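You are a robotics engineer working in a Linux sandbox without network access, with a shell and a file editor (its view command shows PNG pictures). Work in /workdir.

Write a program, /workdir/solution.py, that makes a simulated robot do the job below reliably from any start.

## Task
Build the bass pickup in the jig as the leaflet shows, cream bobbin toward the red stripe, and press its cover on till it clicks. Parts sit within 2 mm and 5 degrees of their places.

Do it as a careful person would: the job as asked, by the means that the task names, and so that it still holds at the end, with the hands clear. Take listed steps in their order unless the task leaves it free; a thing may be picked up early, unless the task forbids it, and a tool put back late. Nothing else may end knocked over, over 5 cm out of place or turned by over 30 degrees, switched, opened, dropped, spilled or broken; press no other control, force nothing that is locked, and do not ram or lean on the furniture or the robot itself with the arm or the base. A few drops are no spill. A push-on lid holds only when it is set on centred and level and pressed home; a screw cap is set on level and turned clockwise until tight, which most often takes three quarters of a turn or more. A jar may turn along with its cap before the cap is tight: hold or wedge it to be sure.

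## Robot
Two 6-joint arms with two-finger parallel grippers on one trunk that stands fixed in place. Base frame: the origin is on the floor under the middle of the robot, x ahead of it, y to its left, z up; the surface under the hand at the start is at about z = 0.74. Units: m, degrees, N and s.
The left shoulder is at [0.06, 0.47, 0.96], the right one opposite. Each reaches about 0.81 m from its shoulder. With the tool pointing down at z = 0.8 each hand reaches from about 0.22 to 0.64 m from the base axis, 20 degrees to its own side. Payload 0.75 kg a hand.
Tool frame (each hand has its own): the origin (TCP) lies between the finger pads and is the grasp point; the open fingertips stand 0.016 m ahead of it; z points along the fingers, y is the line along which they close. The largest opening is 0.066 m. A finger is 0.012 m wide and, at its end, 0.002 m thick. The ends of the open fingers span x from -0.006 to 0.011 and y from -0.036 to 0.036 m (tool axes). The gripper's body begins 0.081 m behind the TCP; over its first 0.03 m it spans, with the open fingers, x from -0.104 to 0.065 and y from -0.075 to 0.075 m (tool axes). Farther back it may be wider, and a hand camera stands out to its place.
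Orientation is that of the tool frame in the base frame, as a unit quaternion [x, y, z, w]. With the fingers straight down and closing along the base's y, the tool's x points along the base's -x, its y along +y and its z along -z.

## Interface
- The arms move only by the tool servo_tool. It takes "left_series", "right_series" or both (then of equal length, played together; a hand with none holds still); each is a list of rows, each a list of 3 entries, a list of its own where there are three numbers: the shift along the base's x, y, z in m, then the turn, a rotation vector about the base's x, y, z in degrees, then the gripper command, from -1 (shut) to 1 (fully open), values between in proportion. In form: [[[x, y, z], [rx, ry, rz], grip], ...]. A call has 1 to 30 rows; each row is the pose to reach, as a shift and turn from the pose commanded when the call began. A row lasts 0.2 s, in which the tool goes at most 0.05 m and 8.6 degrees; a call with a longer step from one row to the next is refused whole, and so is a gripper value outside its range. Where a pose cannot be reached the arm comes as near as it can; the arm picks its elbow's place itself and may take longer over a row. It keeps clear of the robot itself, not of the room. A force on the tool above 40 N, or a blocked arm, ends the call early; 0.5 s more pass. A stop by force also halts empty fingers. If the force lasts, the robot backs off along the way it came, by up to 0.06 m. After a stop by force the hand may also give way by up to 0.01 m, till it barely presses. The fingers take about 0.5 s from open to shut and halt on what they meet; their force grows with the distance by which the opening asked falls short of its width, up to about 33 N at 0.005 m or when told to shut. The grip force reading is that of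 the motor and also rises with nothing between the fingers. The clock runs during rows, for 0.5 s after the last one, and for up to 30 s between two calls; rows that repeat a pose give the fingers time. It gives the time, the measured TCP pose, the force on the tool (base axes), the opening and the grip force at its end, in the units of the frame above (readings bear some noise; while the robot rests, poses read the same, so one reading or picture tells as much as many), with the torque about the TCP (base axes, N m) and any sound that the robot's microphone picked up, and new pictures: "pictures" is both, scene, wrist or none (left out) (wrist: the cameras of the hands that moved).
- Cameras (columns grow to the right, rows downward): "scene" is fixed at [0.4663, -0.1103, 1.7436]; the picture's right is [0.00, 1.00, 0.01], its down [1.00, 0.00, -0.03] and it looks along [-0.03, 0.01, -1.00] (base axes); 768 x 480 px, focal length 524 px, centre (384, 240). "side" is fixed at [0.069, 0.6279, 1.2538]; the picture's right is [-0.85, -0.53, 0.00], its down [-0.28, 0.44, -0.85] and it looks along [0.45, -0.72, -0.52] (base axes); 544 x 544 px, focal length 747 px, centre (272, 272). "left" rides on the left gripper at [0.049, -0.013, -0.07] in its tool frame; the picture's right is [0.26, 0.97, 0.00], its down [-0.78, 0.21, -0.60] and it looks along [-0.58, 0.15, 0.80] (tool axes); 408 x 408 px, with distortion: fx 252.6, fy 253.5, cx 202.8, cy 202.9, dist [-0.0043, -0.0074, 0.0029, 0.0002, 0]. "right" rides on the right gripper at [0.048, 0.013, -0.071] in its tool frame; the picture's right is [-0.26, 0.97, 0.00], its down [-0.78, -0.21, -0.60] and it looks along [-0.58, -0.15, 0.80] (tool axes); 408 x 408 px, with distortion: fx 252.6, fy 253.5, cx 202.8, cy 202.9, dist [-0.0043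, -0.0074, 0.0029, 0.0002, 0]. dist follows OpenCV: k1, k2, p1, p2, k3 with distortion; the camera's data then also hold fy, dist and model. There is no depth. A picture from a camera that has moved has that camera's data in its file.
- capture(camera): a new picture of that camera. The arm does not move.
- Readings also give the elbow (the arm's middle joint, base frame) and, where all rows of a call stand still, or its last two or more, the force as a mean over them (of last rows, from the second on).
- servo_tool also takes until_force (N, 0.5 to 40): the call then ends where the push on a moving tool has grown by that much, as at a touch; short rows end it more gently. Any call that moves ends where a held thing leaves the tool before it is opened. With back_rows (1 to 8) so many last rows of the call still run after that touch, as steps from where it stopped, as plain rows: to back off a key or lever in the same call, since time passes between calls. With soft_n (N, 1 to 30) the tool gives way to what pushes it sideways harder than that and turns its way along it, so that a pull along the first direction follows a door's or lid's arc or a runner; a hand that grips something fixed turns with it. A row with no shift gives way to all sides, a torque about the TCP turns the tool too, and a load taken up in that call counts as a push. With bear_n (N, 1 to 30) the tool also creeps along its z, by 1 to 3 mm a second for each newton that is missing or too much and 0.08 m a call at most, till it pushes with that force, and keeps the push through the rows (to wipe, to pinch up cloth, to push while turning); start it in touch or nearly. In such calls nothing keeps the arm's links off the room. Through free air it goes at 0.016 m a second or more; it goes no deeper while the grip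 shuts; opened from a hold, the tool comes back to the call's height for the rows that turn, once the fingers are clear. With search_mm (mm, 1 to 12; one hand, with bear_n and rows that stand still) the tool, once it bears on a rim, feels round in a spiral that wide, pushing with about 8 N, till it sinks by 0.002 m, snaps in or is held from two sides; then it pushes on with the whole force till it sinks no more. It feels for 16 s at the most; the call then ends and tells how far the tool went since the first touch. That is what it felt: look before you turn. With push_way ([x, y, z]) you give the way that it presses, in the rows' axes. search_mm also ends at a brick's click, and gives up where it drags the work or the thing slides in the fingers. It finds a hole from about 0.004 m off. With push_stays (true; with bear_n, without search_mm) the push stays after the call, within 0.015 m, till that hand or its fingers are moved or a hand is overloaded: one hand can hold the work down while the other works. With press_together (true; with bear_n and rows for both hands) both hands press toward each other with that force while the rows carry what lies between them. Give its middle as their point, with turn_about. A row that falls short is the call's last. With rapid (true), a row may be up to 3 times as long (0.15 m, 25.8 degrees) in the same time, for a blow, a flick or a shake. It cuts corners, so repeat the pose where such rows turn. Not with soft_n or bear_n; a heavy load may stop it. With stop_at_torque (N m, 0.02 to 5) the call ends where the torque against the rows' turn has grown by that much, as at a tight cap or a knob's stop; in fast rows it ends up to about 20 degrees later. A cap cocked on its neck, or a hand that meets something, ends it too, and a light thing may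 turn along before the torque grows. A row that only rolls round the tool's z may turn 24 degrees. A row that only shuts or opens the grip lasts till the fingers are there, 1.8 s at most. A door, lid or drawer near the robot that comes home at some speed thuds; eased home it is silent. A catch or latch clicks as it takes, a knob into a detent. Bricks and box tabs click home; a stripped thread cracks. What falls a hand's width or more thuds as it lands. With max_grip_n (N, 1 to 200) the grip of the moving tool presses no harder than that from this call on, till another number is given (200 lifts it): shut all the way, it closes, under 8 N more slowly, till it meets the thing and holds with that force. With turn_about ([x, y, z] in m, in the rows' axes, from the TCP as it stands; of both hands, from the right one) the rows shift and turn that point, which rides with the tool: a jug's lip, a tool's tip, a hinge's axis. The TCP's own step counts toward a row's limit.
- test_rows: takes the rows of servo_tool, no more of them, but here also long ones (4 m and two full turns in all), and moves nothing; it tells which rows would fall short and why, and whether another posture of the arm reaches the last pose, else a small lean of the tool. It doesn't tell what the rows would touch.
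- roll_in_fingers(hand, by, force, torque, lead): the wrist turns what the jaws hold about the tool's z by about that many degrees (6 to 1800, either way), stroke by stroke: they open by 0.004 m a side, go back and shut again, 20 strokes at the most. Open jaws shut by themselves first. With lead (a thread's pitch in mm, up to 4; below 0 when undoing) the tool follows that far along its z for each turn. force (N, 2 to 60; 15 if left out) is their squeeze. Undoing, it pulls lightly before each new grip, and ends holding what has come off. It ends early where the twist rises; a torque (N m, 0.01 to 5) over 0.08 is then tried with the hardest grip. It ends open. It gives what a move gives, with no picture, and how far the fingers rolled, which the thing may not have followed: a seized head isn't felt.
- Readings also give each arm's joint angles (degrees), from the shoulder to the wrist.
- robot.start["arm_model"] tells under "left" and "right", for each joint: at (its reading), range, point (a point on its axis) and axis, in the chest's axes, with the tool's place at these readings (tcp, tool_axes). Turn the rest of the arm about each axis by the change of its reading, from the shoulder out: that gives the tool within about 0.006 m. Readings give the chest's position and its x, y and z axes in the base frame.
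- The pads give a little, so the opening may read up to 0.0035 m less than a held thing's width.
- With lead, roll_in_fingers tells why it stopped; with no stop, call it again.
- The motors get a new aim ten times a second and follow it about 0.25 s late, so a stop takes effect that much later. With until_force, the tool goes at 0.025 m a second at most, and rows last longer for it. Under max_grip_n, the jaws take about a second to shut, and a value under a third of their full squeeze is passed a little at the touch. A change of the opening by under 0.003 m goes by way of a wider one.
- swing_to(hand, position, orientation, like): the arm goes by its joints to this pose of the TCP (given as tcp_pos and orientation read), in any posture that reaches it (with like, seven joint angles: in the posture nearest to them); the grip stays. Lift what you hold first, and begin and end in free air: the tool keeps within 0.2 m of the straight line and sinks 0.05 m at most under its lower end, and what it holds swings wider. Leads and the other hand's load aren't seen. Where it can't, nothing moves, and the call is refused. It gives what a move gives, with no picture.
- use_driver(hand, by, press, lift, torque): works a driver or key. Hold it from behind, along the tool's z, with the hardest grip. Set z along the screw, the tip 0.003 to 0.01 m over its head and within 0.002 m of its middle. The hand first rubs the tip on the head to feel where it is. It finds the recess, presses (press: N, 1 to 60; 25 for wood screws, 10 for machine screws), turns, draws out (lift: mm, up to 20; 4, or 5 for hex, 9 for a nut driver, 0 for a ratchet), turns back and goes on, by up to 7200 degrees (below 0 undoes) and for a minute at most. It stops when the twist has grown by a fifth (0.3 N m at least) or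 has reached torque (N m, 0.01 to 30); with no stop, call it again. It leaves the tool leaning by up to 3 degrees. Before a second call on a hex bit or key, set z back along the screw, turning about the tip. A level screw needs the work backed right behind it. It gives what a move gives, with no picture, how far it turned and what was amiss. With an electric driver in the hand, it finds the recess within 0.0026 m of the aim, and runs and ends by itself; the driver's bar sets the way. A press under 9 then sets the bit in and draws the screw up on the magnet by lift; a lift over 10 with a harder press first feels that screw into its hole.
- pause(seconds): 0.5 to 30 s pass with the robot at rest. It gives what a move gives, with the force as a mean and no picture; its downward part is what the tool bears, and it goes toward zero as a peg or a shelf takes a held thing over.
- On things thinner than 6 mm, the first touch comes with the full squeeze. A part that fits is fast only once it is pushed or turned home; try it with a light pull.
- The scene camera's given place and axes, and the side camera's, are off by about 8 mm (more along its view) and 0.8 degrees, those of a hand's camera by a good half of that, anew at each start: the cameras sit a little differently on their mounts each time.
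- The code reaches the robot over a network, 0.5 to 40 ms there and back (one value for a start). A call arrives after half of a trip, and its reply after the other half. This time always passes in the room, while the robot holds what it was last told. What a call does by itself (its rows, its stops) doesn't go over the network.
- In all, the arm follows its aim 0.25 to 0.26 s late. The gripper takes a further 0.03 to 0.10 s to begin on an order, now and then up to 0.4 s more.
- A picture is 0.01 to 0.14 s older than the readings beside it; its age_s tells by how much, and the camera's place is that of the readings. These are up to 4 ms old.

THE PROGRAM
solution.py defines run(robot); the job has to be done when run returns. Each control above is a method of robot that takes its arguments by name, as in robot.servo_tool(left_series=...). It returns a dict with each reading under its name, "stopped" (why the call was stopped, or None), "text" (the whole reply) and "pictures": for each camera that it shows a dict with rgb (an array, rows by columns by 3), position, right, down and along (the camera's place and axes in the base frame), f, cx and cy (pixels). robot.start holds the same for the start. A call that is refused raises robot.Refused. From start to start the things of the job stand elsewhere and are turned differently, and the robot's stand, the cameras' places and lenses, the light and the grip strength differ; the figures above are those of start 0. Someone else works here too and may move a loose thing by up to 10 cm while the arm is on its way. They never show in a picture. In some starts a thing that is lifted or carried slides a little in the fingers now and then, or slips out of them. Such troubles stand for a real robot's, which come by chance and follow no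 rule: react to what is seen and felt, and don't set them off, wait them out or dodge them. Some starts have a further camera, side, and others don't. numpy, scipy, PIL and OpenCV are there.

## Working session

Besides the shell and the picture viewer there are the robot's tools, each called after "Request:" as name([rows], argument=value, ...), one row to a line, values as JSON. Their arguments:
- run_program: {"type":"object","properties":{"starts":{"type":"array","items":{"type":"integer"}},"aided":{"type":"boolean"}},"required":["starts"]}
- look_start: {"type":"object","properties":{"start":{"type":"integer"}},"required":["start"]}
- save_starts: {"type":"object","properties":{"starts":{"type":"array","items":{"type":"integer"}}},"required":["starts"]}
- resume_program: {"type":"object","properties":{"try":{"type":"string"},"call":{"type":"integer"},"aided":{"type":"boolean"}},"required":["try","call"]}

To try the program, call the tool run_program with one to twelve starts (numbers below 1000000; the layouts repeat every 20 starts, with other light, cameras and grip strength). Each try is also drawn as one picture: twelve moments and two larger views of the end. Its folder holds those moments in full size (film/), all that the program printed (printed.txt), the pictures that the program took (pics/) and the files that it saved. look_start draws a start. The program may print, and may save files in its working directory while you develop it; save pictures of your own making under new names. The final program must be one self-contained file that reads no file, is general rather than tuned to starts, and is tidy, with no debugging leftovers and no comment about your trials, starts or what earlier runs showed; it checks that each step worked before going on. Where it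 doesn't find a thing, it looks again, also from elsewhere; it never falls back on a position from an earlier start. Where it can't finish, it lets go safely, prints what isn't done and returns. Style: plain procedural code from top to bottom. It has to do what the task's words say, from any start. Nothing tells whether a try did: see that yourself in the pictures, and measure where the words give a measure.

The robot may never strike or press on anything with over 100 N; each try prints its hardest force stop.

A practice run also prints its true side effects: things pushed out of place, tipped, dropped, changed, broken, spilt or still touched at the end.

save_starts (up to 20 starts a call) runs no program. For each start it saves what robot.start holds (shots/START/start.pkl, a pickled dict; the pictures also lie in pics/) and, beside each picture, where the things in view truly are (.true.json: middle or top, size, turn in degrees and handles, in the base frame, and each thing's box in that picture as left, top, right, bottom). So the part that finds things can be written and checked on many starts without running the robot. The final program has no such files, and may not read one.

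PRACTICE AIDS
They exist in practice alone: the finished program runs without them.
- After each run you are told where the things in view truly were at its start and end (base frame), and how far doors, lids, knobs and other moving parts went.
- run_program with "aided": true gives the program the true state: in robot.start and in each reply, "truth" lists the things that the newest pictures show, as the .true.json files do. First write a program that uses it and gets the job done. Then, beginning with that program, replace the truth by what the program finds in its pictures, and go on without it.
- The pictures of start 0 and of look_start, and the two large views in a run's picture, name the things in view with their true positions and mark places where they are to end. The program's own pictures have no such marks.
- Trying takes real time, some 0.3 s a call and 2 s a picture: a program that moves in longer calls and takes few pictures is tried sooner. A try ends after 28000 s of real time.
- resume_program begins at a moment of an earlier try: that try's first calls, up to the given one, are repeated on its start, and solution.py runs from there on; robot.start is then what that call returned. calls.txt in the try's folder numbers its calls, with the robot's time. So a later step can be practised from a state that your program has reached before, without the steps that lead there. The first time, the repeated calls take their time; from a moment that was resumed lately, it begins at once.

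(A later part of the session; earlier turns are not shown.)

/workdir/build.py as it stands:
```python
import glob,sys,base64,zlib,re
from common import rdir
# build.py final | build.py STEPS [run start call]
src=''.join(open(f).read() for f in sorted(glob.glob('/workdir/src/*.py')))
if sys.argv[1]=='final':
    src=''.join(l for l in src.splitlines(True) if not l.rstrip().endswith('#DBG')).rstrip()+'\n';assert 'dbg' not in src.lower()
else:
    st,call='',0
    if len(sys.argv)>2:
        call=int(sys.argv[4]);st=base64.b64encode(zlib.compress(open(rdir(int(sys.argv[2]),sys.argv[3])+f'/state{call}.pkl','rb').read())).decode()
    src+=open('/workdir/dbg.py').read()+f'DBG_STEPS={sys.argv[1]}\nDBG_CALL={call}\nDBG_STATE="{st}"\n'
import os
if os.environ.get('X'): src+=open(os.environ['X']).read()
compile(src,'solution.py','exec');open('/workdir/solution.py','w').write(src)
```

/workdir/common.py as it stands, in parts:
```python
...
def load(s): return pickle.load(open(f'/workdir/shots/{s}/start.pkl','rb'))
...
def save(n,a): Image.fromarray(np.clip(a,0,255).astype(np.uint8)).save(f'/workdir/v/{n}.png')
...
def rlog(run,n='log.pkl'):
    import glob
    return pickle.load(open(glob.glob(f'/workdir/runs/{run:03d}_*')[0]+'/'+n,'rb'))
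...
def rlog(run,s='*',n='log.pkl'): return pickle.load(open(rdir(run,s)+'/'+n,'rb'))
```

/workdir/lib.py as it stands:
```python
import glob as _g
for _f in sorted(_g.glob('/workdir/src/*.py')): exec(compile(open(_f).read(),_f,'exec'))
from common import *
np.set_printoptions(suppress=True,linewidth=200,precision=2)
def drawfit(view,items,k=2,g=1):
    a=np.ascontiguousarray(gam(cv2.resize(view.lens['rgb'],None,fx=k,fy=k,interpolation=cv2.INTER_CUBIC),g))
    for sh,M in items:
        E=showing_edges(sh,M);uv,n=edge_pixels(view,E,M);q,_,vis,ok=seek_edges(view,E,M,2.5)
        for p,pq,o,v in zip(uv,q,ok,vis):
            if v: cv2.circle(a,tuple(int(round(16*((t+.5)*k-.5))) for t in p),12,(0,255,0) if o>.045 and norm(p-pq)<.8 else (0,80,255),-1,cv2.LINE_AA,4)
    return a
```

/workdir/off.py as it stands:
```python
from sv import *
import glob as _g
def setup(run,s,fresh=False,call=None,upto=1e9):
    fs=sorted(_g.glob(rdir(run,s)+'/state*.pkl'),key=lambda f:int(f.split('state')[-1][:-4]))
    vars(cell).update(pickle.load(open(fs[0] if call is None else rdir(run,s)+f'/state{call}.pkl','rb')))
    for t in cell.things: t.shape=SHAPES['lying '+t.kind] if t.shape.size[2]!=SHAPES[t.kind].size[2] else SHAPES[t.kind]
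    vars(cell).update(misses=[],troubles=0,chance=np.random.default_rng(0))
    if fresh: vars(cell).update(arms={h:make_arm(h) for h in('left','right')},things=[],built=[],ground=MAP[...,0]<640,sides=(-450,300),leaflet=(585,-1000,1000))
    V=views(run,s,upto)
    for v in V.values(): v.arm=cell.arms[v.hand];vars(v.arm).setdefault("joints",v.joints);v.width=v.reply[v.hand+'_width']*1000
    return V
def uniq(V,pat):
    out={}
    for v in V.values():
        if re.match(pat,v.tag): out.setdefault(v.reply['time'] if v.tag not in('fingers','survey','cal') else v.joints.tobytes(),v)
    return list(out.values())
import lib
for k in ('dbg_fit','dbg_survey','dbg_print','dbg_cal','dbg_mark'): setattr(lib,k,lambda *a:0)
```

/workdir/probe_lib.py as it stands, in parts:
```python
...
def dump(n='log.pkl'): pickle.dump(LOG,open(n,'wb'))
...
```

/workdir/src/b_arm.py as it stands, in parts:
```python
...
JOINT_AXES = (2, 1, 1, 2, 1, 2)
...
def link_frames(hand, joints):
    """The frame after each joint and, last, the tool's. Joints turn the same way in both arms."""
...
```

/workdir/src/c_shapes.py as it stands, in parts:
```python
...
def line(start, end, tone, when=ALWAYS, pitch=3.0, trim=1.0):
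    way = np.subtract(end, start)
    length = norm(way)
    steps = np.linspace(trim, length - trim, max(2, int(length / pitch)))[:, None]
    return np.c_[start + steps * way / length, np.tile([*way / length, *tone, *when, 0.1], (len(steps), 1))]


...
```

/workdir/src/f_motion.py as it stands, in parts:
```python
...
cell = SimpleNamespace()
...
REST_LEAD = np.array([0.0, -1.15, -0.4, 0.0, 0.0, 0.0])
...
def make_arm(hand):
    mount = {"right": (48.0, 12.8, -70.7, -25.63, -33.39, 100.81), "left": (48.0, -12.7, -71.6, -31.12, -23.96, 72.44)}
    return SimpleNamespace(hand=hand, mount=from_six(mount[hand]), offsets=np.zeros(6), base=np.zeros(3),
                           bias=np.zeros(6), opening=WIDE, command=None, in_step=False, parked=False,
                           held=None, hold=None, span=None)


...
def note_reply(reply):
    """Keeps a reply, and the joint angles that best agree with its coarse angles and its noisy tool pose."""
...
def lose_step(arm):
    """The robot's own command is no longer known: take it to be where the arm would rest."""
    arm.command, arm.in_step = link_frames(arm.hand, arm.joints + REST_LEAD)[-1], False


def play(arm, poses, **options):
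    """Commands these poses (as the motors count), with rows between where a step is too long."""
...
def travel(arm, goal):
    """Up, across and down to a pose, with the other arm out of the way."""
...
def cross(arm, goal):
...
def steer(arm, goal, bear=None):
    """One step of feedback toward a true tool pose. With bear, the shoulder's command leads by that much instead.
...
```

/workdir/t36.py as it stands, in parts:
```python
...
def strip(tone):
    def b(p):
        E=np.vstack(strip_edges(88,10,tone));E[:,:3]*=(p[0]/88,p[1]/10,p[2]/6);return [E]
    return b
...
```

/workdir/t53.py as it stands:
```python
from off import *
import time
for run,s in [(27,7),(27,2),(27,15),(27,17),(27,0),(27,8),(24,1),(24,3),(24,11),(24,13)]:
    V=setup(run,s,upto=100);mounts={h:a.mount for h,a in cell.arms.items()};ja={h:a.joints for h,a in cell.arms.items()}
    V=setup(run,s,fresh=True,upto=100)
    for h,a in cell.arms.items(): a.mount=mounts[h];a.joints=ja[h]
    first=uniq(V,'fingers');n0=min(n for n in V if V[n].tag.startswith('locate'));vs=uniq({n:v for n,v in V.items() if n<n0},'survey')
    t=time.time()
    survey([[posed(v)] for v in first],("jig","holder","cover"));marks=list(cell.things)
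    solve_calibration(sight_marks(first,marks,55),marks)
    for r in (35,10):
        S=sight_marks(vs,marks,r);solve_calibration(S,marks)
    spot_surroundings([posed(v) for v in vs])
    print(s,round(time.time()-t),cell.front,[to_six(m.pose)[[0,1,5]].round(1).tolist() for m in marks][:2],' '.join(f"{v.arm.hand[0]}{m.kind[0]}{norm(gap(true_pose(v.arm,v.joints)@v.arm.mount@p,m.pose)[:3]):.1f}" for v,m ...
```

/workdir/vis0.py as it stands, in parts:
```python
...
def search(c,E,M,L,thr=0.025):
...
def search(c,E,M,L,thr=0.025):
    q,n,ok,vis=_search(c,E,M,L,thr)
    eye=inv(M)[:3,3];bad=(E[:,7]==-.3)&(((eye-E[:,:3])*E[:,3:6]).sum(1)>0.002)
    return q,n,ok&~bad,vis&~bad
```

```bash
cd /workdir && kill -- -$(cat /tmp/bash_jobs.1000/f6baee898822/pid); sed -i 's/for run,s in \[.*\]:/for run,s in eval(sys.argv[1]):/' t53.py; timeout 300 python -u -m cProfile -s cumtime t53.py '[(27,7)]' | head -24 | cut -c1-330; awk '/^\[133 /,/^\[167 /' runs/027_start0/log.txt | grep -v TEXT | sed 's/  */ /g' | cut -c1-110
```

```text
7 66 306.0 [[526.3, -140.0, 89.9], [416.7, 70.6, 89.9]] lh0.5 lh0.3 lh0.9 rc0.9 rj7.6 rj15.9 rc0.2 rj1.4 rh2.0 rj2.5 rj3.7 rj0.7 rh0.1 rc0.9 rj0.5 rh0.3 rc0.5 lh0.3 lh0.2
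         7503459 function calls (7486626 primitive calls) in 69.450 seconds

   Ordered by: cumulative time

   ncalls  tottime  percall  cumtime  percall filename:lineno(function)
    532/1    0.014    0.000   69.455   69.455 {built-in method builtins.exec}
        1    0.006    0.006   69.455   69.455 t53.py:1(<module>)
        1    0.039    0.039   39.758   39.758 g_look.py:79(survey)
       36    0.023    0.001   39.681    1.102 e_survey.py:87(spot_parts)
       48    0.391    0.008   34.807    0.725 e_survey.py:59(patch_scores)
     2304   32.607    0.014   32.607    0.014 {filter2D}
        3    0.008    0.003   16.429    5.476 g_look.py:123(sight_marks)
       48    4.599    0.096   14.271    0.297 d_vision.py:122(sweep)
        3    0.000    0.000    9.309    3.103 g_look.py:146(solve_calibration)
        6    0.000    0.000    9.295    1.549 _util.py:684(inner)
        6    0.001    0.000    9.294    1.549 least_squares.py:266(least_squares)
     2164    0.012    0.000    9.062    0.004 _differentiable_functions.py:413(__call__)
     2167    0.464    0.000    9.052    0.004 g_look.py:152(misses)
     2164    0.006    0.000    9.045    0.004 least_squares.py:262(__call__)
       77    0.006    0.000    8.825    0.115 _numdiff.py:278(approx_derivative)
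       77    0.022    0.000    8.804    0.114 _numdiff.py:663(_dense_difference)
     2079    0.023    0.000    8.764    0.004 _numdiff.py:871(__call__)
        6    0.000    0.000    8.564    1.427 trf.py:113(trf)
[136 t248] slide [ 1.09 -0. 1.63 0.01 0.16 0. ]
[136 t248] #96 hold ferrite bar 43/67 [ 0.69 -0.17 -0. 0. 0.27 0. ]
[136 t248] #97 track 97/112 [-0.17 0.11 -0.8 -0.01 0.02 0. ]
[136 t248] own base plate 41 55 [0.02 0. 0.01]
[138 t250] st [ 0.99 1.2 0.24 0.16 -0.32 -0.06] z30.6 lead [-1.15 -0.39] Fz 0.7
[139 t250] st [ 0.66 0.86 -0.17 0.1 -0.23 -0.05] z31.0 lead [-1.15 -0.41] Fz 0.6
[140 t251] st [ 0.44 0.74 -0.37 0.08 -0.2 -0.05] z31.2 lead [-1.15 -0.39] Fz 0.3
[142 t252] slide [ 0.05 -0. -0.36 0. 0.87 0. ]
[142 t252] #98 hold ferrite bar 47/67 [ 0.13 0.02 -0. 0. 0.69 0. ]
[142 t252] #99 track 98/113 [ 0.23 -0.14 -0.76 0. 0.02 0.09]
[142 t252] own base plate 37 51 [ 0.03 0. -0.01]
[143 t253] st [ 0.4 1.35 1.97 -0.15 -0.05 0.07] z27.7 lead [ 0.29 -1.32] Fz 1.6
[144 t254] st [-0.41 0.73 1.09 -0.27 0.1 0.07] z28.6 lead [-0.34 -1.45] Fz 0.3
[145 t255] st [-0.73 -0.09 0.27 -0.5 0.11 0.04] z29.4 lead [-1.15 -1.38] Fz -1.4
[146 t256] st [-0.83 -0.09 0.17 -0.51 0.12 0.04] z29.5 lead [-1.15 -1.32] Fz -0.5
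[147 t256] st [-1. -0.08 0.07 -0.52 0.15 0.05] z29.6 lead [-1.15 -1.38] Fz -0.9
[148 t257] st [-1.1 -0.07 -0.15 -0.51 0.13 0.04] z29.8 lead [-1.15 -1.43] Fz -1.0
[149 t258] st [-0.9 0.07 -0.51 -0.46 0.09 0. ] z30.2 lead [-1.15 -1.41] Fz -1.7
[150 t258] st [-1. -0.08 -0.73 -0.5 0.11 0.01] z30.4 lead [-1.15 -1.45] Fz -1.8
[151 t259] st [ 0.3 0.51 -0.41 -0.31 -0.21 -0.06] z30.1 lead [-1.15 -0.79] Fz 0.2
[152 t260] st [ 0.27 0.48 -0.41 -0.3 -0.22 -0.06] z30.1 lead [-1.15 -0.79] Fz 0.0
[153 t261] st [ 0.27 0.39 -0.51 -0.31 -0.21 -0.07] z30.2 lead [-1.15 -0.77] Fz 0.0
[154 t262] st [ 0.18 0.29 -0.7 -0.33 -0.18 -0.07] z30.4 lead [-1.15 -0.77] Fz -0.3
[155 t262] st [ 0.09 0.21 -0.81 -0.35 -0.16 -0.06] z30.5 lead [-1.15 -0.77] Fz -0.7
[156 t263] st [ 0.25 0.39 -1.07 -0.3 -0.27 0.1 ] z30.8 lead [-1.15 -0.76] Fz -0.1
[157 t264] st [ 0.13 0.18 -1.29 -0.33 -0.23 0.1 ] z31.0 lead [-1.15 -0.75] Fz -0.2
[158 t264] st [ 0.11 -0.05 -1.49 -0.34 -0.21 0.07] z31.2 lead [-1.15 -0.74] Fz -0.1
[159 t265] st [-0.1 -0.63 0.39 -0.53 -0.01 0.18] z29.3 lead [-0.26 -0.72] Fz 1.2
[160 t266] st [-0.68 -1.3 -2.43 -0.57 0.01 -0.01] z32.1 lead [-1.15 -1.59] Fz -0.2
[161 t267] st [-0.13 0.1 1.01 -0.18 -0.25 0.02] z28.7 lead [ 0.2 -0.72] Fz 2.5
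[162 t267] st [ 0.12 0.1 1.24 -0.1 -0.38 0.04] z28.5 lead [-1.15 -0.68] Fz -0.2
[163 t268] st [-0.53 -0.68 -1.04 -0.45 -0.14 -0.1 ] z28.0 lead [-0.35 0.39] Fz 11.5
[164 t269] st [-0.44 -0.77 -1.82 -0.46 -0.12 -0.19] z28.3 lead [-0.34 -0.68] Fz 3.0
[165 t270] st [-0.65 -1. -1.3 -0.58 -0.06 -0.13] z28.1 lead [-0.09 -0.69] Fz 8.3
[166 t271] st [-0.64 -0.98 -1.51 -0.46 -0.06 -0.03] z28.1 lead [ 0.16 -0.72] Fz 6.6bash: kill: (-6279) - No such process
```

```bash
cd /workdir && sed -n 4,12p /tmp/bash_jobs.1000/f6baee898822/stdout | cut -c1-240; python - <<'EOF'
from common import *
import numpy as np
np.set_printoptions(suppress=True,linewidth=200,precision=2,floatmode='fixed',sign=' ')
S=rlog(27,0,'steer.pkl')
for c,h,step,lead,b,a,e,bias,F in S:
    if c==138: print(b)
    if 138<=c<=166: print(c,'step',step[:5],'lead',lead[:5],'mov',(a-b)[:5])
EOF
```

```text
2 69 258.0 [[476.1, -35.6, 90.4], [364.7, 173.7, 90.4]] lh0.9 lh0.5 lh0.3 rc0.4 rc0.3 rc0.6 rj3.9 rj5.5 rc0.3 rj1.6 rj0.9 rh0.9 rh0.6 rc0.1 rj0.4 rh0.8 rj10.4 rc0.7 lj0.2 lh0.3 lj0.4 lj3.9 lh0.2
15 74 254.0 [[472.4, 8.7, 89.8], [362.9, 219.1, 89.8]] lh0.6 lh0.6 lh0.6 lh1.0 lj5.2 lh0.2 rc1.0 rc0.8 rj6.6 rc0.5 rj1.3 rc0.5 rj0.4 rc0.3 lj0.3 lh0.5 lj0.4 lj4.1 lh0.4
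17 74 266.0 [[484.6, -141.2, 90.0], [375.5, 69.3, 89.8]] lh0.4 lh0.2 lh0.4 rc0.7 rj3.5 rc0.6 rj1.6 rh1.0 rj1.9 rc1.2 rj0.4 rh0.8 rc0.6 rj0.5 rc8.1 rh0.5 rc0.5 lh0.1 lh0.2
0 68 316.0 [[534.7, -93.5, 89.8], [425.7, 117.4, 89.8]] lh0.6 lh0.4 lc1.4 lh0.4 lh0.3 rc1.0 rj0.4 rc0.7 rj1.8 rc0.8 rj1.1 rc0.3 rj0.3 rh1.5 rh0.1 rj0.7 rc0.5 rj0.3 rh0.2 rc0.3 lh0.4 lc0.4 lh0.5 lc0.4
8 62 268.0 [[486.6, -88.6, 90.1], [369.0, 110.6, 88.9]] lh0.3 lh0.3 rc0.8 rc0.7 rj1.2 rh1.0 rc0.7 rj4.1 rc1.0 rj2.7 rj0.5 rh0.8 rc0.6 rj0.3 rh0.7 rc0.4 lj0.1 lh0.3 lj0.3 lh0.2
1 68 260.0 [[478.5, -40.6, 89.9], [369.1, 169.9, 89.8]] lh0.6 lh1.1 lh0.2 lc0.6 lh0.3 rc0.8 rj3.5 rc0.4 rj4.5 rj1.2 rc0.7 rj0.3 rh1.8 rh0.2 rc0.5 rj1.1 rh0.2 rj3.0 rc0.3 lj0.2 lh0.6 lc0.6 lj1.0 lj4.9 lh0.3 lc0.3
3 59 260.0 [[477.9, -85.8, 90.4], [366.7, 123.4, 90.4]] lh0.3 lc0.9 lh0.4 lh0.3 rc0.7 rj1.0 rh2.4 rc0.5 rj4.2 rc1.7 rj2.8 rc0.2 rj0.3 rh0.2 rj1.1 rc0.2 rj0.6 rc0.6 rh0.3 rc0.4 lj0.4 lh0.4 lc0.3 lj0.2 lh0.4 lc0.4
11 62 268.0 [[485.2, -43.5, 89.5], [377.2, 167.1, 89.5]] lh0.2 lh0.4 lh0.2 lj7.8 lh0.7 rc0.8 rc0.2 rj3.6 rj4.8 rc0.2 rj4.9 rc1.0 rj0.2 rh0.5 rc0.3 rj0.1 rh0.5 rc0.2 lj0.7 lh0.9 lj0.5 lh1.4 lh0.7
13 65 260.0 [[478.3, -86.9, 90.3], [367.4, 122.4, 90.3]] lh0.8 lh0.5 lh0.3 rc0.5 rj0.7 rh2.0 rc0.9 rj3.1 rc0.2 rj2.0 rj0.2 rh0.2 rc0.2 rj0.4 rh0.2 rj5.9 rc0.5 lj0.3 lh0.4 lj0.4 lh0.5
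[  34.40   59.15   45.96   12.49   70.24  116.51]
138 step [ 0.00  0.04 -0.00  0.21 -0.34] lead [ 0.01 -1.15 -0.39  0.33 -0.53] mov [-0.01  0.04  0.04  0.21 -0.13]
139 step [ 0.00 -0.00 -0.00  0.10 -0.28] lead [ 0.02 -1.15 -0.41  0.18 -0.53] mov [ 0.01 -0.01 -0.05  0.01 -0.04]
140 step [ 0.00  0.02 -0.00  0.07 -0.21] lead [ 0.01 -1.15 -0.39  0.16 -0.54] mov [-0.00  0.02 -0.07 -0.00  0.02]
143 step [ 0.19  0.29 -0.41 -0.45  0.16] lead [ 0.30  0.29 -1.32 -0.51  0.18] mov [ 0.15  0.31  0.03 -0.49 -0.18]
144 step [ 0.01  0.10 -0.44  0.13  0.32] lead [ 0.03 -0.34 -1.45  0.30  0.42] mov [ 0.00  0.04 -0.23  0.01  0.01]
145 step [ 0.01  0.08 -0.31  0.12  0.34] lead [ 0.03 -1.15 -1.38  0.32  0.53] mov [-0.02  0.02 -0.17  0.20  0.02]
146 step [ 0.01  0.08 -0.21  0.02  0.34] lead [ 0.04 -1.15 -1.32  0.11  0.62] mov [-0.00 -0.01 -0.01 -0.00 -0.00]
147 step [ 0.01  0.09 -0.21  0.03  0.34] lead [ 0.05 -1.15 -1.38  0.14  0.71] mov [-0.01 -0.00 -0.02 -0.00 -0.01]
148 step [ 0.01  0.09 -0.20  0.05  0.35] lead [ 0.05 -1.15 -1.43  0.18  0.81] mov [-0.01  0.03 -0.10 -0.00  0.09]
149 step [ 0.01  0.08 -0.15  0.06  0.31] lead [ 0.06 -1.15 -1.41  0.22  0.85] mov [ 0.01 -0.03 -0.01 -0.03  0.11]
150 step [ 0.01  0.11 -0.15  0.07  0.24] lead [ 0.06 -1.15 -1.45  0.26  0.84] mov [-0.00 -0.01 -0.01  0.02 -0.01]
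151 step [ 0.01  0.05 -0.00  0.07  0.12] lead [ 0.06 -1.15 -0.79  0.27  0.76] mov [ 0.01  0.02 -0.01  0.01  0.37]
152 step [ 0.01  0.03 -0.00  0.03 -0.13] lead [ 0.06 -1.15 -0.79  0.23  0.09] mov [ 0.00  0.03 -0.05 -0.00  0.04]
153 step [ 0.01  0.03 -0.00  0.03 -0.12] lead [ 0.06 -1.15 -0.77  0.24  0.07] mov [ 0.01 -0.01 -0.01  0.00 -0.00]
154 step [ 0.01  0.04 -0.00  0.02 -0.12] lead [ 0.06 -1.15 -0.77  0.22  0.04] mov [ 0.00 -0.01 -0.01  0.00 -0.01]
155 step [ 0.01  0.05 -0.00  0.01 -0.10] lead [ 0.06 -1.15 -0.77  0.22  0.04] mov [ 0.00 -0.00 -0.01  0.00 -0.01]
156 step [ 0.01  0.06 -0.00  0.01 -0.09] lead [ 0.06 -1.15 -0.76  0.21  0.05] mov [-0.00 -0.00 -0.06 -0.01  0.15]
157 step [ 0.01  0.08 -0.00  0.02 -0.15] lead [ 0.07 -1.15 -0.75  0.24 -0.17] mov [ 0.01 -0.01 -0.02  0.01 -0.02]
158 step [ 0.01  0.09 -0.00 -0.00 -0.12] lead [ 0.06 -1.15 -0.74  0.20 -0.14] mov [ 0.02  0.01 -0.07 -0.00  0.03]
159 step [ 0.01  0.10 -0.00 -0.03 -0.10] lead [ 0.06 -0.26 -0.72  0.15 -0.14] mov [ 0.03 -0.01  0.41  0.08 -0.68]
160 step [ 0.00  0.07 -0.23 -0.14  0.32] lead [ 0.05 -1.15 -1.59 -0.06  0.71] mov [ 0.01  0.03 -0.61  0.00  0.57]
161 step [ 0.00  0.15  0.00 -0.16  0.11] lead [ 0.05  0.20 -0.72 -0.14  0.37] mov [-0.02  0.37 -0.13 -0.20  0.17]
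162 step [ 0.00 -0.07  0.00  0.01  0.07] lead [ 0.06 -1.15 -0.68  0.16  0.25] mov [ 0.01  0.14 -0.24 -0.01  0.25]
163 step [ 0.00 -0.12  0.45  0.01 -0.41] lead [ 0.06 -0.35  0.39  0.17 -0.57] mov [-0.03 -0.28  0.70  0.23 -0.77]
164 step [ 0.01  0.09  0.00 -0.08  0.06] lead [ 0.07 -0.34 -0.68 -0.05  0.28] mov [ 0.01 -0.05  0.03  0.01  0.00]
165 step [ 0.01  0.09  0.00 -0.10  0.06] lead [ 0.07 -0.09 -0.69 -0.12  0.29] mov [-0.01 -0.02  0.10  0.08 -0.19]
166 step [ 0.01  0.09  0.00 -0.12  0.12] lead [ 0.07  0.16 -0.72 -0.21  0.51] mov [ 0.04  0.04 -0.09 -0.13  0.09]
```

```bash
cd /workdir && cat > t54.py <<'EOF'
from common import *
import numpy as np,glob,pickle
np.set_printoptions(suppress=True,linewidth=200,precision=2)
R=[]
for f in glob.glob('runs/02[47]_*/steer.pkl'):
    for c,h,step,lead,b,a,e,bias,F in pickle.load(open(f,'rb')):
        R.append(np.r_[b,lead,a-b,F[2],int(f.split('start')[1].split('/')[0])])
R=np.array(R);b,l,m=R[:,:6],R[:,6:12],R[:,12:18]
free=(R[:,18]<4)&(abs(l[:,[0,3,4,5]]).max(1)<1.5)
def dead(x,c,s): return np.sign(x-c)*np.maximum(abs(x-c)-s,0)
r4=m[:,4]-dead(l[:,4],0,.25);r2=m[:,2]-dead(l[:,2],-.4,.55)
for j,name,edges in((2,'elbow',range(25,100,5)),(1,'shoulder',range(30,68,2))):
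    for lo,hi in zip(edges,edges[1:]):
        k=free&(b[:,j]>=lo)&(b[:,j]<hi)
        if k.sum()>5: print(name,lo,k.sum(),'r4 %.2f r2 %.2f'%(r4[k].std(),r2[k].std()),np.unique(R[k,19]).astype(int))
st=pickle.load(open('shots/0/start.pkl','rb'));print([(j['range']) for j in st['arm_model']['right']['joints']] if 'joints' in st['arm_model']['right'] else st['arm_model']['right'])
EOF
python t54.py
```

```text
elbow 25 28 r4 0.28 r2 0.50 [8]
elbow 30 23 r4 0.42 r2 0.76 [ 0  2 11]
elbow 35 38 r4 0.36 r2 0.51 [ 0  1  2 11 17]
elbow 40 411 r4 0.27 r2 0.41 [ 0  1  2  7  8 11 13 15 17]
elbow 45 930 r4 0.26 r2 0.29 [ 0  1  2  7  8 11 13 15 17]
elbow 50 653 r4 0.26 r2 0.28 [ 0  1  2  7  8 11 13 15 17]
elbow 55 558 r4 0.25 r2 0.27 [ 0  1  2  7  8 11 13 15 17]
elbow 60 296 r4 0.20 r2 0.22 [ 0  2  7  8 11 13 17]
elbow 65 158 r4 0.21 r2 0.19 [ 0  1  2  8 13 15 17]
elbow 70 180 r4 0.16 r2 0.17 [ 0  1  2  8 11 15 17]
elbow 75 100 r4 0.21 r2 0.25 [ 0  1  2  8 11 13 15 17]
elbow 80 54 r4 0.21 r2 0.19 [ 1  2  8 13 17]
elbow 85 119 r4 0.14 r2 0.11 [ 0  1  2  7  8 11 15 17]
elbow 90 43 r4 0.24 r2 0.13 [ 0  1  2  7  8 11 15 17]
shoulder 30 42 r4 0.22 r2 0.15 [ 0  1  2  7  8 13 15 17]
shoulder 32 26 r4 0.13 r2 0.14 [ 0  1  2  7  8 11 13 15 17]
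shoulder 34 50 r4 0.17 r2 0.16 [ 0  1  2  7  8 11 13 17]
shoulder 36 51 r4 0.23 r2 0.07 [ 0  1  2 11 13 15 17]
shoulder 38 55 r4 0.15 r2 0.21 [ 0  1  7  8 13 15 17]
shoulder 40 86 r4 0.14 r2 0.10 [ 0  1  2  7  8 11 15 17]
shoulder 42 181 r4 0.17 r2 0.12 [ 0  1  2  8 11 13 17]
shoulder 44 68 r4 0.22 r2 0.29 [ 0  1  2  8 15 17]
shoulder 46 100 r4 0.17 r2 0.26 [ 0  1  2  8 11 15 17]
shoulder 48 204 r4 0.21 r2 0.21 [ 0  1  2  8 11 13 17]
shoulder 50 283 r4 0.22 r2 0.21 [ 0  1  2  7  8 13 15 17]
shoulder 52 418 r4 0.29 r2 0.29 [ 0  1  2  7  8 11 13 15 17]
shoulder 54 671 r4 0.25 r2 0.28 [ 0  1  2  7  8 11 13 15 17]
shoulder 56 457 r4 0.23 r2 0.28 [ 0  1  2  7  8 11 13 15 17]
shoulder 58 470 r4 0.26 r2 0.29 [ 0  1  2  7  8 11 13 15 17]
shoulder 60 347 r4 0.28 r2 0.31 [ 0  1  2  7  8 11 13 15 17]
shoulder 62 108 r4 0.31 r2 0.43 [ 1  2  7  8 11 13 17]
shoulder 64 58 r4 0.39 r2 0.69 [ 0  1  2  8 11 15 17]
{'at': [49.97, 5.57, 0.0, 78.05, -0.11, 96.92, 49.93], 'range': [[-175.0, 175.0], [-104.0, 70.0], [0.0, 0.0], [2.0, 178.0], [-175.0, 175.0], [-105.0, 126.0], [-175.0, 175.0]], 'point': [[0.06, -0.47, -0.0481], [0.06, -0.47, 0.0], [0.06, -0.47, 0.0], [0.1169, -0.4023, 0.2928], [0.2447, -0.2501, 0.315], [0.3086, -0.174, 0.3261], [0.3082, -0.1749, 0.2214]], 'axis': [[0.0, 0.0, 1.0], [-0.7657, 0.6432, 0.0], [0.0, 0.0, 0.0], [-0.7657, 0.6432, 0.0], [0.6393, 0.7609, 0.1111], [-0.7655, 0.6434, -0.002], [-0.0045, -0.0085, -1.0]], 'slides': [False, False, False, False, False, False, False], 'tcp': [0.3078, -0.1757, 0.1264], 'tool_axes': [[-1.0, 0.0005, 0.0037], [0.0004, 1.0, -0.0085], [-0.0037, -0.0085, -1.0]]}
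```

```bash
cd /workdir && cat > t55.py <<'EOF'
from common import *
import numpy as np,glob,pickle,cv2
from PIL import Image
R=[]
for f in glob.glob('runs/02[47]_*/steer.pkl'):
    S=pickle.load(open(f,'rb'))
    for p,(c,h,step,lead,b,a,e,bias,F) in zip(S,S[1:]):
        if c==p[0]+1 and p[8][2]<4 and F[2]<4: R.append(np.r_[b,lead,a-b,p[4]+p[3]-b])
R=np.array(R);b,l,m,pl=R[:,:6],R[:,6:12],R[:,12:18],R[:,18:24]
def sc(x,y,c,xr,yr,t):
    im=np.full((300,380,3),255,np.uint8);X=lambda v:int((v-xr[0])/(xr[1]-xr[0])*380);Y=lambda v:int(300-(v-yr[0])/(yr[1]-yr[0])*300)
    for g in np.arange(-3,3,.5): cv2.line(im,(X(g),0),(X(g),300),(220,)*3 if g else (120,)*3);cv2.line(im,(0,Y(g)),(380,Y(g)),(220,)*3 if g else (120,)*3)
    for a,b_,k in zip(x,y,c): cv2.circle(im,(X(a),Y(b_)),1,(220,0,0) if k>.4 else (0,0,220) if k<-.4 else (0,150,0),-1)
    cv2.putText(im,t,(5,14),0,.45,(0,0,0));return im
d=l[:,1]-pl[:,1];rows=[]
for k,n in((b[:,2]<52,'<52'),(b[:,2]>62,'>62')):
    rows.append(np.hstack([sc(l[k,2],m[k,2],d[k],(-2,1.2),(-1.2,1.2),'elbow'+n),sc(l[k,4],m[k,4],d[k],(-1.5,1.5),(-1.2,1.2),'wrist'+n),
      sc((m[:,2]-np.sign(l[:,2]+.4)*np.maximum(abs(l[:,2]+.4)-.55,0))[k],(m[:,4]-np.sign(l[:,4])*np.maximum(abs(l[:,4])-.25,0))[k],d[k],(-1.5,1.5),(-1.2,1.2),'r4 v r2')]))
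Image.fromarray(np.vstack(rows)).save('v/a.png')
EOF
rm -f v/a.png; python t55.py
```

```text
(no output)
```

View /workdir/v/a.png

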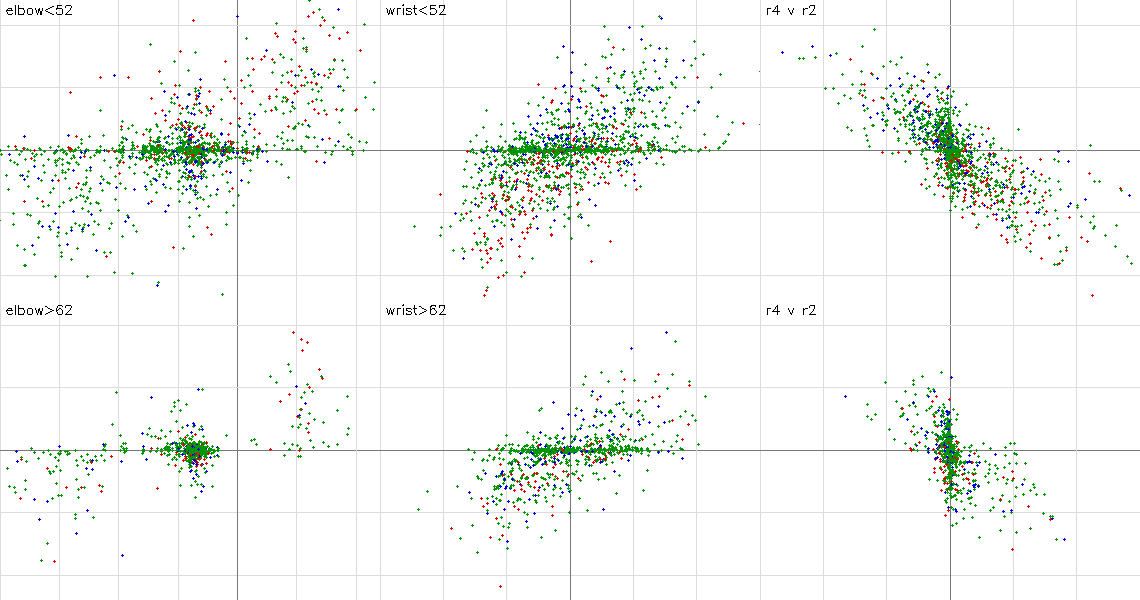

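```bash
cd /workdir && cat > x5.py <<'EOF'
def _run(robot):
    vars(cell).update(robot=robot, arms={hand: make_arm(hand) for hand in ("left", "right")}, things=[], built=[], clicked=False)
    note_reply(robot.start)
    for arm in cell.arms.values(): lose_step(arm)
    arm=cell.arms['right'];out=[]
    travel(arm,link_frames('right',np.array([34.,50,46,12,80,116]))[-1])
    for _ in range(2): play(arm,[link_frames('right',arm.joints+REST_LEAD)[-1]])
    q0=arm.joints+REST_LEAD
    def go(q,tag):
        play(arm,[link_frames('right',q)[-1]]*6)
        out.append((tag,q,arm.joints,np.r_[cell.reply['right_wrist_force'],cell.reply['right_moment']]))
    tri=np.r_[0:8,8:-8:-1,-8:1]/8
    for j,a in((4,.3),(2,.4),(1,.6),(3,.2),(0,.15)):
        for t in tri: go(q0+np.eye(6)[j]*a*t,j)
    rng=np.random.default_rng(0)
    for i in range(60): go(q0+rng.uniform(-1,1,6)*(.05,.6,.2,.1,.15,.1),9)
    pickle.dump(out,open('ramp.pkl','wb'))
EOF
X=x5.py python build.py 17
```

```text
(no output)
```

Request:
run_program(starts=[0], aided=true)

```text
start 0: the program ran to its end; ended at 402 s after 231 calls; force stops 0; side effects: none; picture: runs/028_start0/film.png
truly, at the start (base frame, m): pickup base plate middle [0.39, -0.328, 0.762], turned 75.0 degrees; ferrite bar middle [0.463, -0.335, 0.757], turned -86.0 degrees; spacer strip middle [0.498, -0.333, 0.757], turned -86.0 degrees; spacer strip middle [0.529, -0.33, 0.757], turned -86.0 degrees; cream bobbin middle [0.507, 0.081, 0.746], turned 109.0 degrees; gold pole piece middle [0.607, -0.018, 0.752], turned 19.0 degrees; gold pole piece middle [0.438, -0.043, 0.752], turned 79.0 degrees; gold pole piece middle [0.351, 0.21, 0.752], turned -38.0 degrees; gold pole piece middle [0.457, 0.002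, 0.752], turned 164.0 degrees; gold pole piece middle [0.41, -0.056, 0.752], turned 173.0 degrees; black bobbin middle [0.578, 0.096, 0.746], turned 87.0 degrees; silver pole piece middle [0.432, 0.267, 0.752], turned 112.0 degrees; silver pole piece middle [0.481, 0.222, 0.752], turned -19.0 degrees; silver pole piece middle [0.34, 0.241, 0.752], turned -109.0 degrees; silver pole piece middle [0.39, 0.014, 0.752], turned -129.0 degrees; silver pole piece middle [0.529, 0.243, 0.752], turned 61.0 degrees
truly, at the end (base frame, m): pickup base plate middle [0.39, -0.328, 0.762], turned 75.0 degrees; ferrite bar middle [0.463, -0.335, 0.757], turned -86.0 degrees; spacer strip middle [0.498, -0.333, 0.757], turned -86.0 degrees; spacer strip middle [0.529, -0.33, 0.757], turned -86.0 degrees; cream bobbin middle [0.507, 0.081, 0.746], turned 109.0 degrees; gold pole piece middle [0.607, -0.018, 0.752], turned 19.0 degrees; gold pole piece middle [0.438, -0.043, 0.752], turned 79.0 degrees; gold pole piece middle [0.351, 0.21, 0.752], turned -38.0 degrees; gold pole piece middle [0.457, 0.002, 0.752], turned 164.0 degrees; gold pole piece middle [0.41, -0.056, 0.752], turned 173.0 degrees; black bobbin middle [0.578, 0.096, 0.746], turned 87.0 degrees; silver pole piece middle [0.432, 0.267, 0.752], turned 112.0 degrees; silver pole piece middle [0.481, 0.222, 0.752], turned -19.0 degrees; silver pole piece middle [0.34, 0.241, 0.752], turned -109.0 degrees; silver pole piece middle [0.39, 0.014, 0.752], turned -129.0 degrees; silver pole piece middle [0.529, 0.243, 0.752], turned 61.0 degrees
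```

```bash
cd /workdir; python build.py 17; cat > t56.py <<'EOF'
from lib import *
from PIL import Image
O=rlog(28,0,'ramp.pkl');T=[]
for tag,q,j,w in O:
    fr=link_frames('right',j);T.append([np.cross(f[:3,a],(fr[-1][:3,3]-f[:3,3])/1000)@w[:3]+f[:3,a]@w[3:] for f,a in zip(fr,JOINT_AXES)])
T=-np.array(T);Q=np.array([o[1] for o in O]);J=np.array([o[2] for o in O]);n=len(O)
rows=[]
for j in range(5):
    im=np.full((140,n*5,3),255,np.uint8);e=Q[:,j]-J[:,j];k=np.polyfit(e,T[:,j],1);print(j,k,np.std(T[:,j]-np.polyval(k,e)))
    sc=60/np.ptp(Q[:,j])*1.5
    for y,c in((Q[:,j]-Q[0,j],(0,0,0)),(J[:,j]-J[0,j],(0,160,0)),((T[:,j]-k[1])/k[0]+J[:,j]-Q[0,j],(220,0,0))):
        cv2.polylines(im,[np.c_[np.arange(n)*5,70-y*sc].astype(np.int32)],False,c)
    rows.append(im)
Image.fromarray(np.vstack(rows)).save('v/a.png')
EOF
rm -f v/a.png; python t56.py
```

```text
0 [ 1.08 -0.01] 0.38018951019563196
1 [0.24 0.2 ] 0.8453353967765378
2 [-0.57 -0.43] 1.2744963960116724
3 [-0.04  0.01] 0.11976497011356357
4 [ 1.06 -0.22] 0.8506922707217539
```

View /workdir/v/a.png

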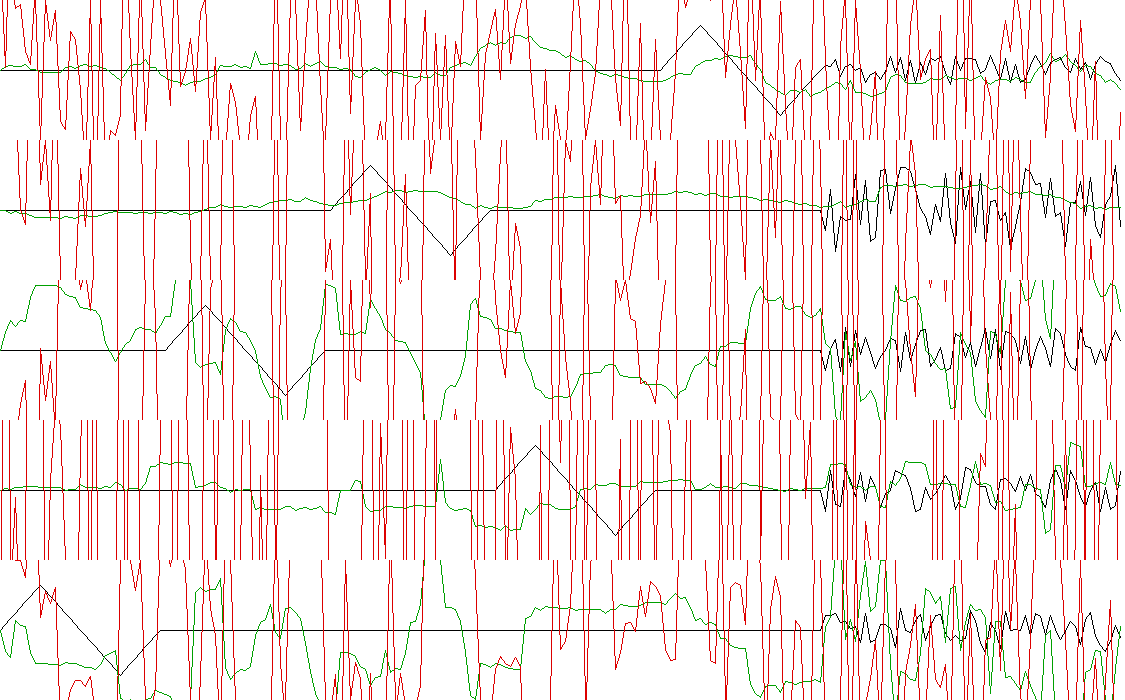

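```bash
cd /workdir && cat >> t56.py <<'EOF'
rows=[]
P=np.array([link_frames('right',q)[-1][:3,3] for q in Q]);P-=P[0]
def row(ys,sc):
    im=np.full((130,165*7,3),255,np.uint8);im[65]=200;im[0]=0
    for y,c in zip(ys,((220,0,0),(0,160,0),(0,0,220))):
        p=np.c_[np.arange(n)*7,65-y*sc].astype(np.int32);cv2.polylines(im,[p],False,c)
        for a in p: cv2.circle(im,tuple(map(int,a)),1,c,-1)
    return im
rows=[row(P.T,11)]+[row([T[:,j]/s,(J[:,j]-J[0,j])/r,(Q[:,j]-Q[0,j])/r],60) for j,s,r in((0,1.2,.3),(1,2.5,1),(2,3.5,1),(3,.4,.3),(4,2.5,1),(5,.2,.3))]
Image.fromarray(np.vstack(rows)).save('v/a.png')
EOF
rm -f v/a.png; python t56.py >/dev/null
```

```text
(no output)
```

View /workdir/v/a.png

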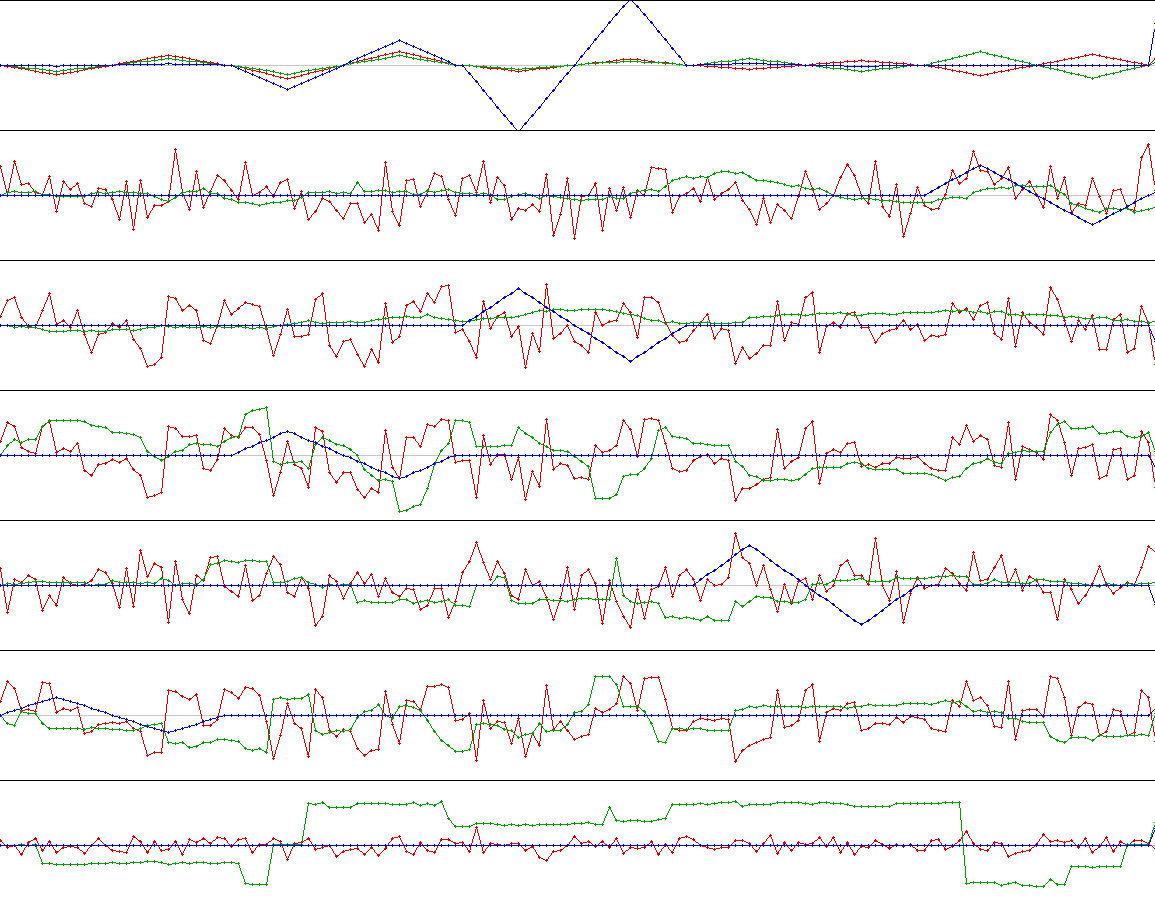

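```bash
cd /workdir && cat > st.py <<'EOF'
# st.py RUNGLOB : one line per start: steps, leans, pecks, calls, troubles
import sys,glob,re
for d in sorted(glob.glob(f'/workdir/runs/{sys.argv[1]}_start*')):
    out=[];last=None
    for l in open(d+'/log.txt'):
        m=re.match(r'\[(\d+) t\d+\] (\S+) (.*)',l)
        if not m:
            if 'Error' in l: out.append(l.strip()[:90])
            continue
        c,k,r=int(m[1]),m[2],m[3]
        if k=='plan':
            w=r.split();out.append(f"| {c} {w[0][:2]}{'R' if 'right' in r else 'L'}{'' if 'True' in r else '>'}")
        elif k=='peck': out.append(r.split()[2])
        elif k=='result':
            a,b=map(float,r.split()[:2])
            if a>1 or abs(b)>1: out.append(f'({a:.1f},{b:.1f})')
        elif k=='TROUBLE': out.append('!'+next((n for p,n in (('where it was','gone'),('between','grip'),('left the tool','slip'),('force','force'),('reach','reach'),('in sight','unseen'),('get at','noplan'),('show in','notseated'),('hole','hole')) if p in r),r[:30]))
        elif k=='pressed': out.append('press')
        elif k=='TEXT' and 'heard' in r: out.append('*'+re.search(r'heard: (\w+)',r)[1])
    print(d[14:],' '.join(out)[:int(sys.argv[2]) if len(sys.argv)>2 else 900],'|',c)
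EOF
python st.py '02[47]'
```

```text
Traceback (most recent call last):
  File "/workdir/st.py", line 15, in <module>
    a,b=map(float,r.split()[:2])
    ^^^
ValueError: could not convert string to float: 'True'
```

```bash
cd /workdir && sed -i "s/a,b=map(float,r.split()\[:2\])/a,b=map(float,[w for w in r.split() if w[0] not in 'TF'][:2])/" st.py && python st.py '02[47]' 1100
```

```text
024_start1 | 86 baR -0.9 | 125 feR -0.4 | 166 spR -0.2 | 210 spR -1.4 | 245 blL 0.3 | 286 crL -0.2 press | 336 siR -1.5 | 374 siR -2.4 | 434 siR -2.0 | 472 siL -1.9 | 505 siL -2.1 | 558 goR -1.9 | 595 goL -2.3 | 660 goR -0.4 | 707 goR -3.8 | 741 goR -5.3 | 797 coR *snap -4.7 press | 879
024_start11 | 76 baR -0.6 | 125 feR 0.1 | 166 spR 3.5 3.5 6.2 2.8 3.2 2.9 2.8 -0.2 | 364 spR -0.2 | 413 blR 0.6 press (0.8,1.4) | 484 crL 0.0 press | 558 siL -1.9 | 601 siR -0.4 | 638 siL -3.3 | 687 siL !reach | 733 siL !reach | 779 siL !reach | 825
024_start13 | 81 baR -0.9 | 140 feR -0.2 | 199 spR 2.3 2.6 2.8 2.7 4.8 4.5 1.1 | 373 spR -0.2 | 418 blL> | 444 blR 0.5 press | 511 crL -0.2 press | 572 siR -2.8 | 607 siR -0.3 | 649 siL -0.2 | 701 siR -3.3 | 734 siL !reach | 780 siL !reach | 826 siL !reach | 872
024_start3 | 87 baR !slip | 142 baR !slip | 199 baR !gone | 243
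027_start0 | 81 baR -0.6 | 116 feR 5.9 2.5 1.2 (1.4,6.0) | 206 feR -1.0 (0.5,1.5) | 257 feR !grip | 320 feR !grip | 385 feR 3.3 3.2 2.1 2.4 1.9 5.2 2.9 6.4 (3.0,2.5) | 661 feR !slip | 740 feR !grip | 790 feR -0.3 | 846 spR 1.8 -0.3 | 920 spR -0.0 | 967 blL> | 1011 blR -0.1 | 1048 crL> | 1082 crR 6.9 -0.7 | 1177 siR -3.1 | 1224 siL> *thud | 1252 siR !gone | 1294 siR !grip | 1360 siR !gone | 1403 siR !grip !slip | 1470 siL> | 1500 siR 10.7 9.3 5.7 0.1 !notseated | 1688 siR !gone | 1731 siL> | 1763 siR -0.2 | 1821 siR !grip | 1887 siR !grip | 1950 siR !gone | 1992 siR !gone | 2034 siL> *thud *thud | 2066 siR !gone !noplan | 2148 siR !grip | 2215 siR !grip | 2280 siR !force !force | 2346 siR !grip | 2411 siR !grip | 2439
027_start15 | 72 baL -1.0 | 108 feR -1.2 | 139 spR -1.5 | 179 spR -0.4 (0.7,1.0) | 234 blR -0.2 (1.0,0.6) | 275 crL -0.4 | 309 siR -3.1 | 360 siL -1.8 | 400 siL -1.4 | 449 siL -1.2 | 506 siL !grip !grip !grip !grip !grip !grip !grip !grip !grip !grip !grip !grip | 536
027_start17 | 73 baR -0.0 | 112 feR -0.6 | 152 spR -0.4 | 203 spR -0.1 | 263 blR -0.1 (1.1,0.4) | 302 crR 7.7 -0.5 | 414 siR -1.2 | 466 siR -0.5 | 504 siR -0.4 | 555 siR 5.8 -3.1 | 634 siL -3.0 | 692 goR -1.0 | 733 goR -0.3 | 769 goR -0.6 | 817 goR -4.1 | 862 goL -1.9 | 931 coR> | 963 coR -0.7 (0.4,1.6) *snap press | 1026
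027_start2 | 79 baR -1.1 | 127 feR -0.4 | 182 spR -0.2 | 237 spR -1.1 | 302 blL -0.2 | 357 crR -0.6 (1.3,0.7) | 391 siR -2.3 | 431 siL -2.8 | 487 siR -1.5 | 536 siR -1.7 | 597 siL -0.3 | 653 goL -0.2 | 695 goL -1.3 | 744 goL -1.5 | 791 goL 10.1 -1.8 | 879 goL -0.6 | 932 coR -0.0 (0.5,1.8) *snap press | 1012
027_start7 | 75 baR -1.0 | 131 feR -0.6 | 187 spR -0.6 | 225 spR 5.6 -0.1 | 296 blR -0.2 | 339 crL> *thud | 361 crR !gone !unseen !unseen !unseen !unseen !unseen !unseen !unseen !unseen !unseen !unseen !unseen | 801
027_start8 | 84 baR -1.2 | 120 feR -0.0 | 174 spR -0.4 | 221 spR -0.0 | 274 blL -0.4 (1.8,4.5) | 338 blR -0.1 | 386 crR -0.0 (1.2,0.5) | 444 siR -1.7 | 487 siR -1.6 | 526 siR -0.1 | 586 siL 7.5 -0.4 | 651 siL | 672 siR -2.2 | 723 goR -1.2 | 764 goR -0.5 | 830 goL -0.1 | 892 goR -0.4 | 947 goL -0.3 | 1015 coR -2.9 (0.6,1.4) *snap press | 1104
```

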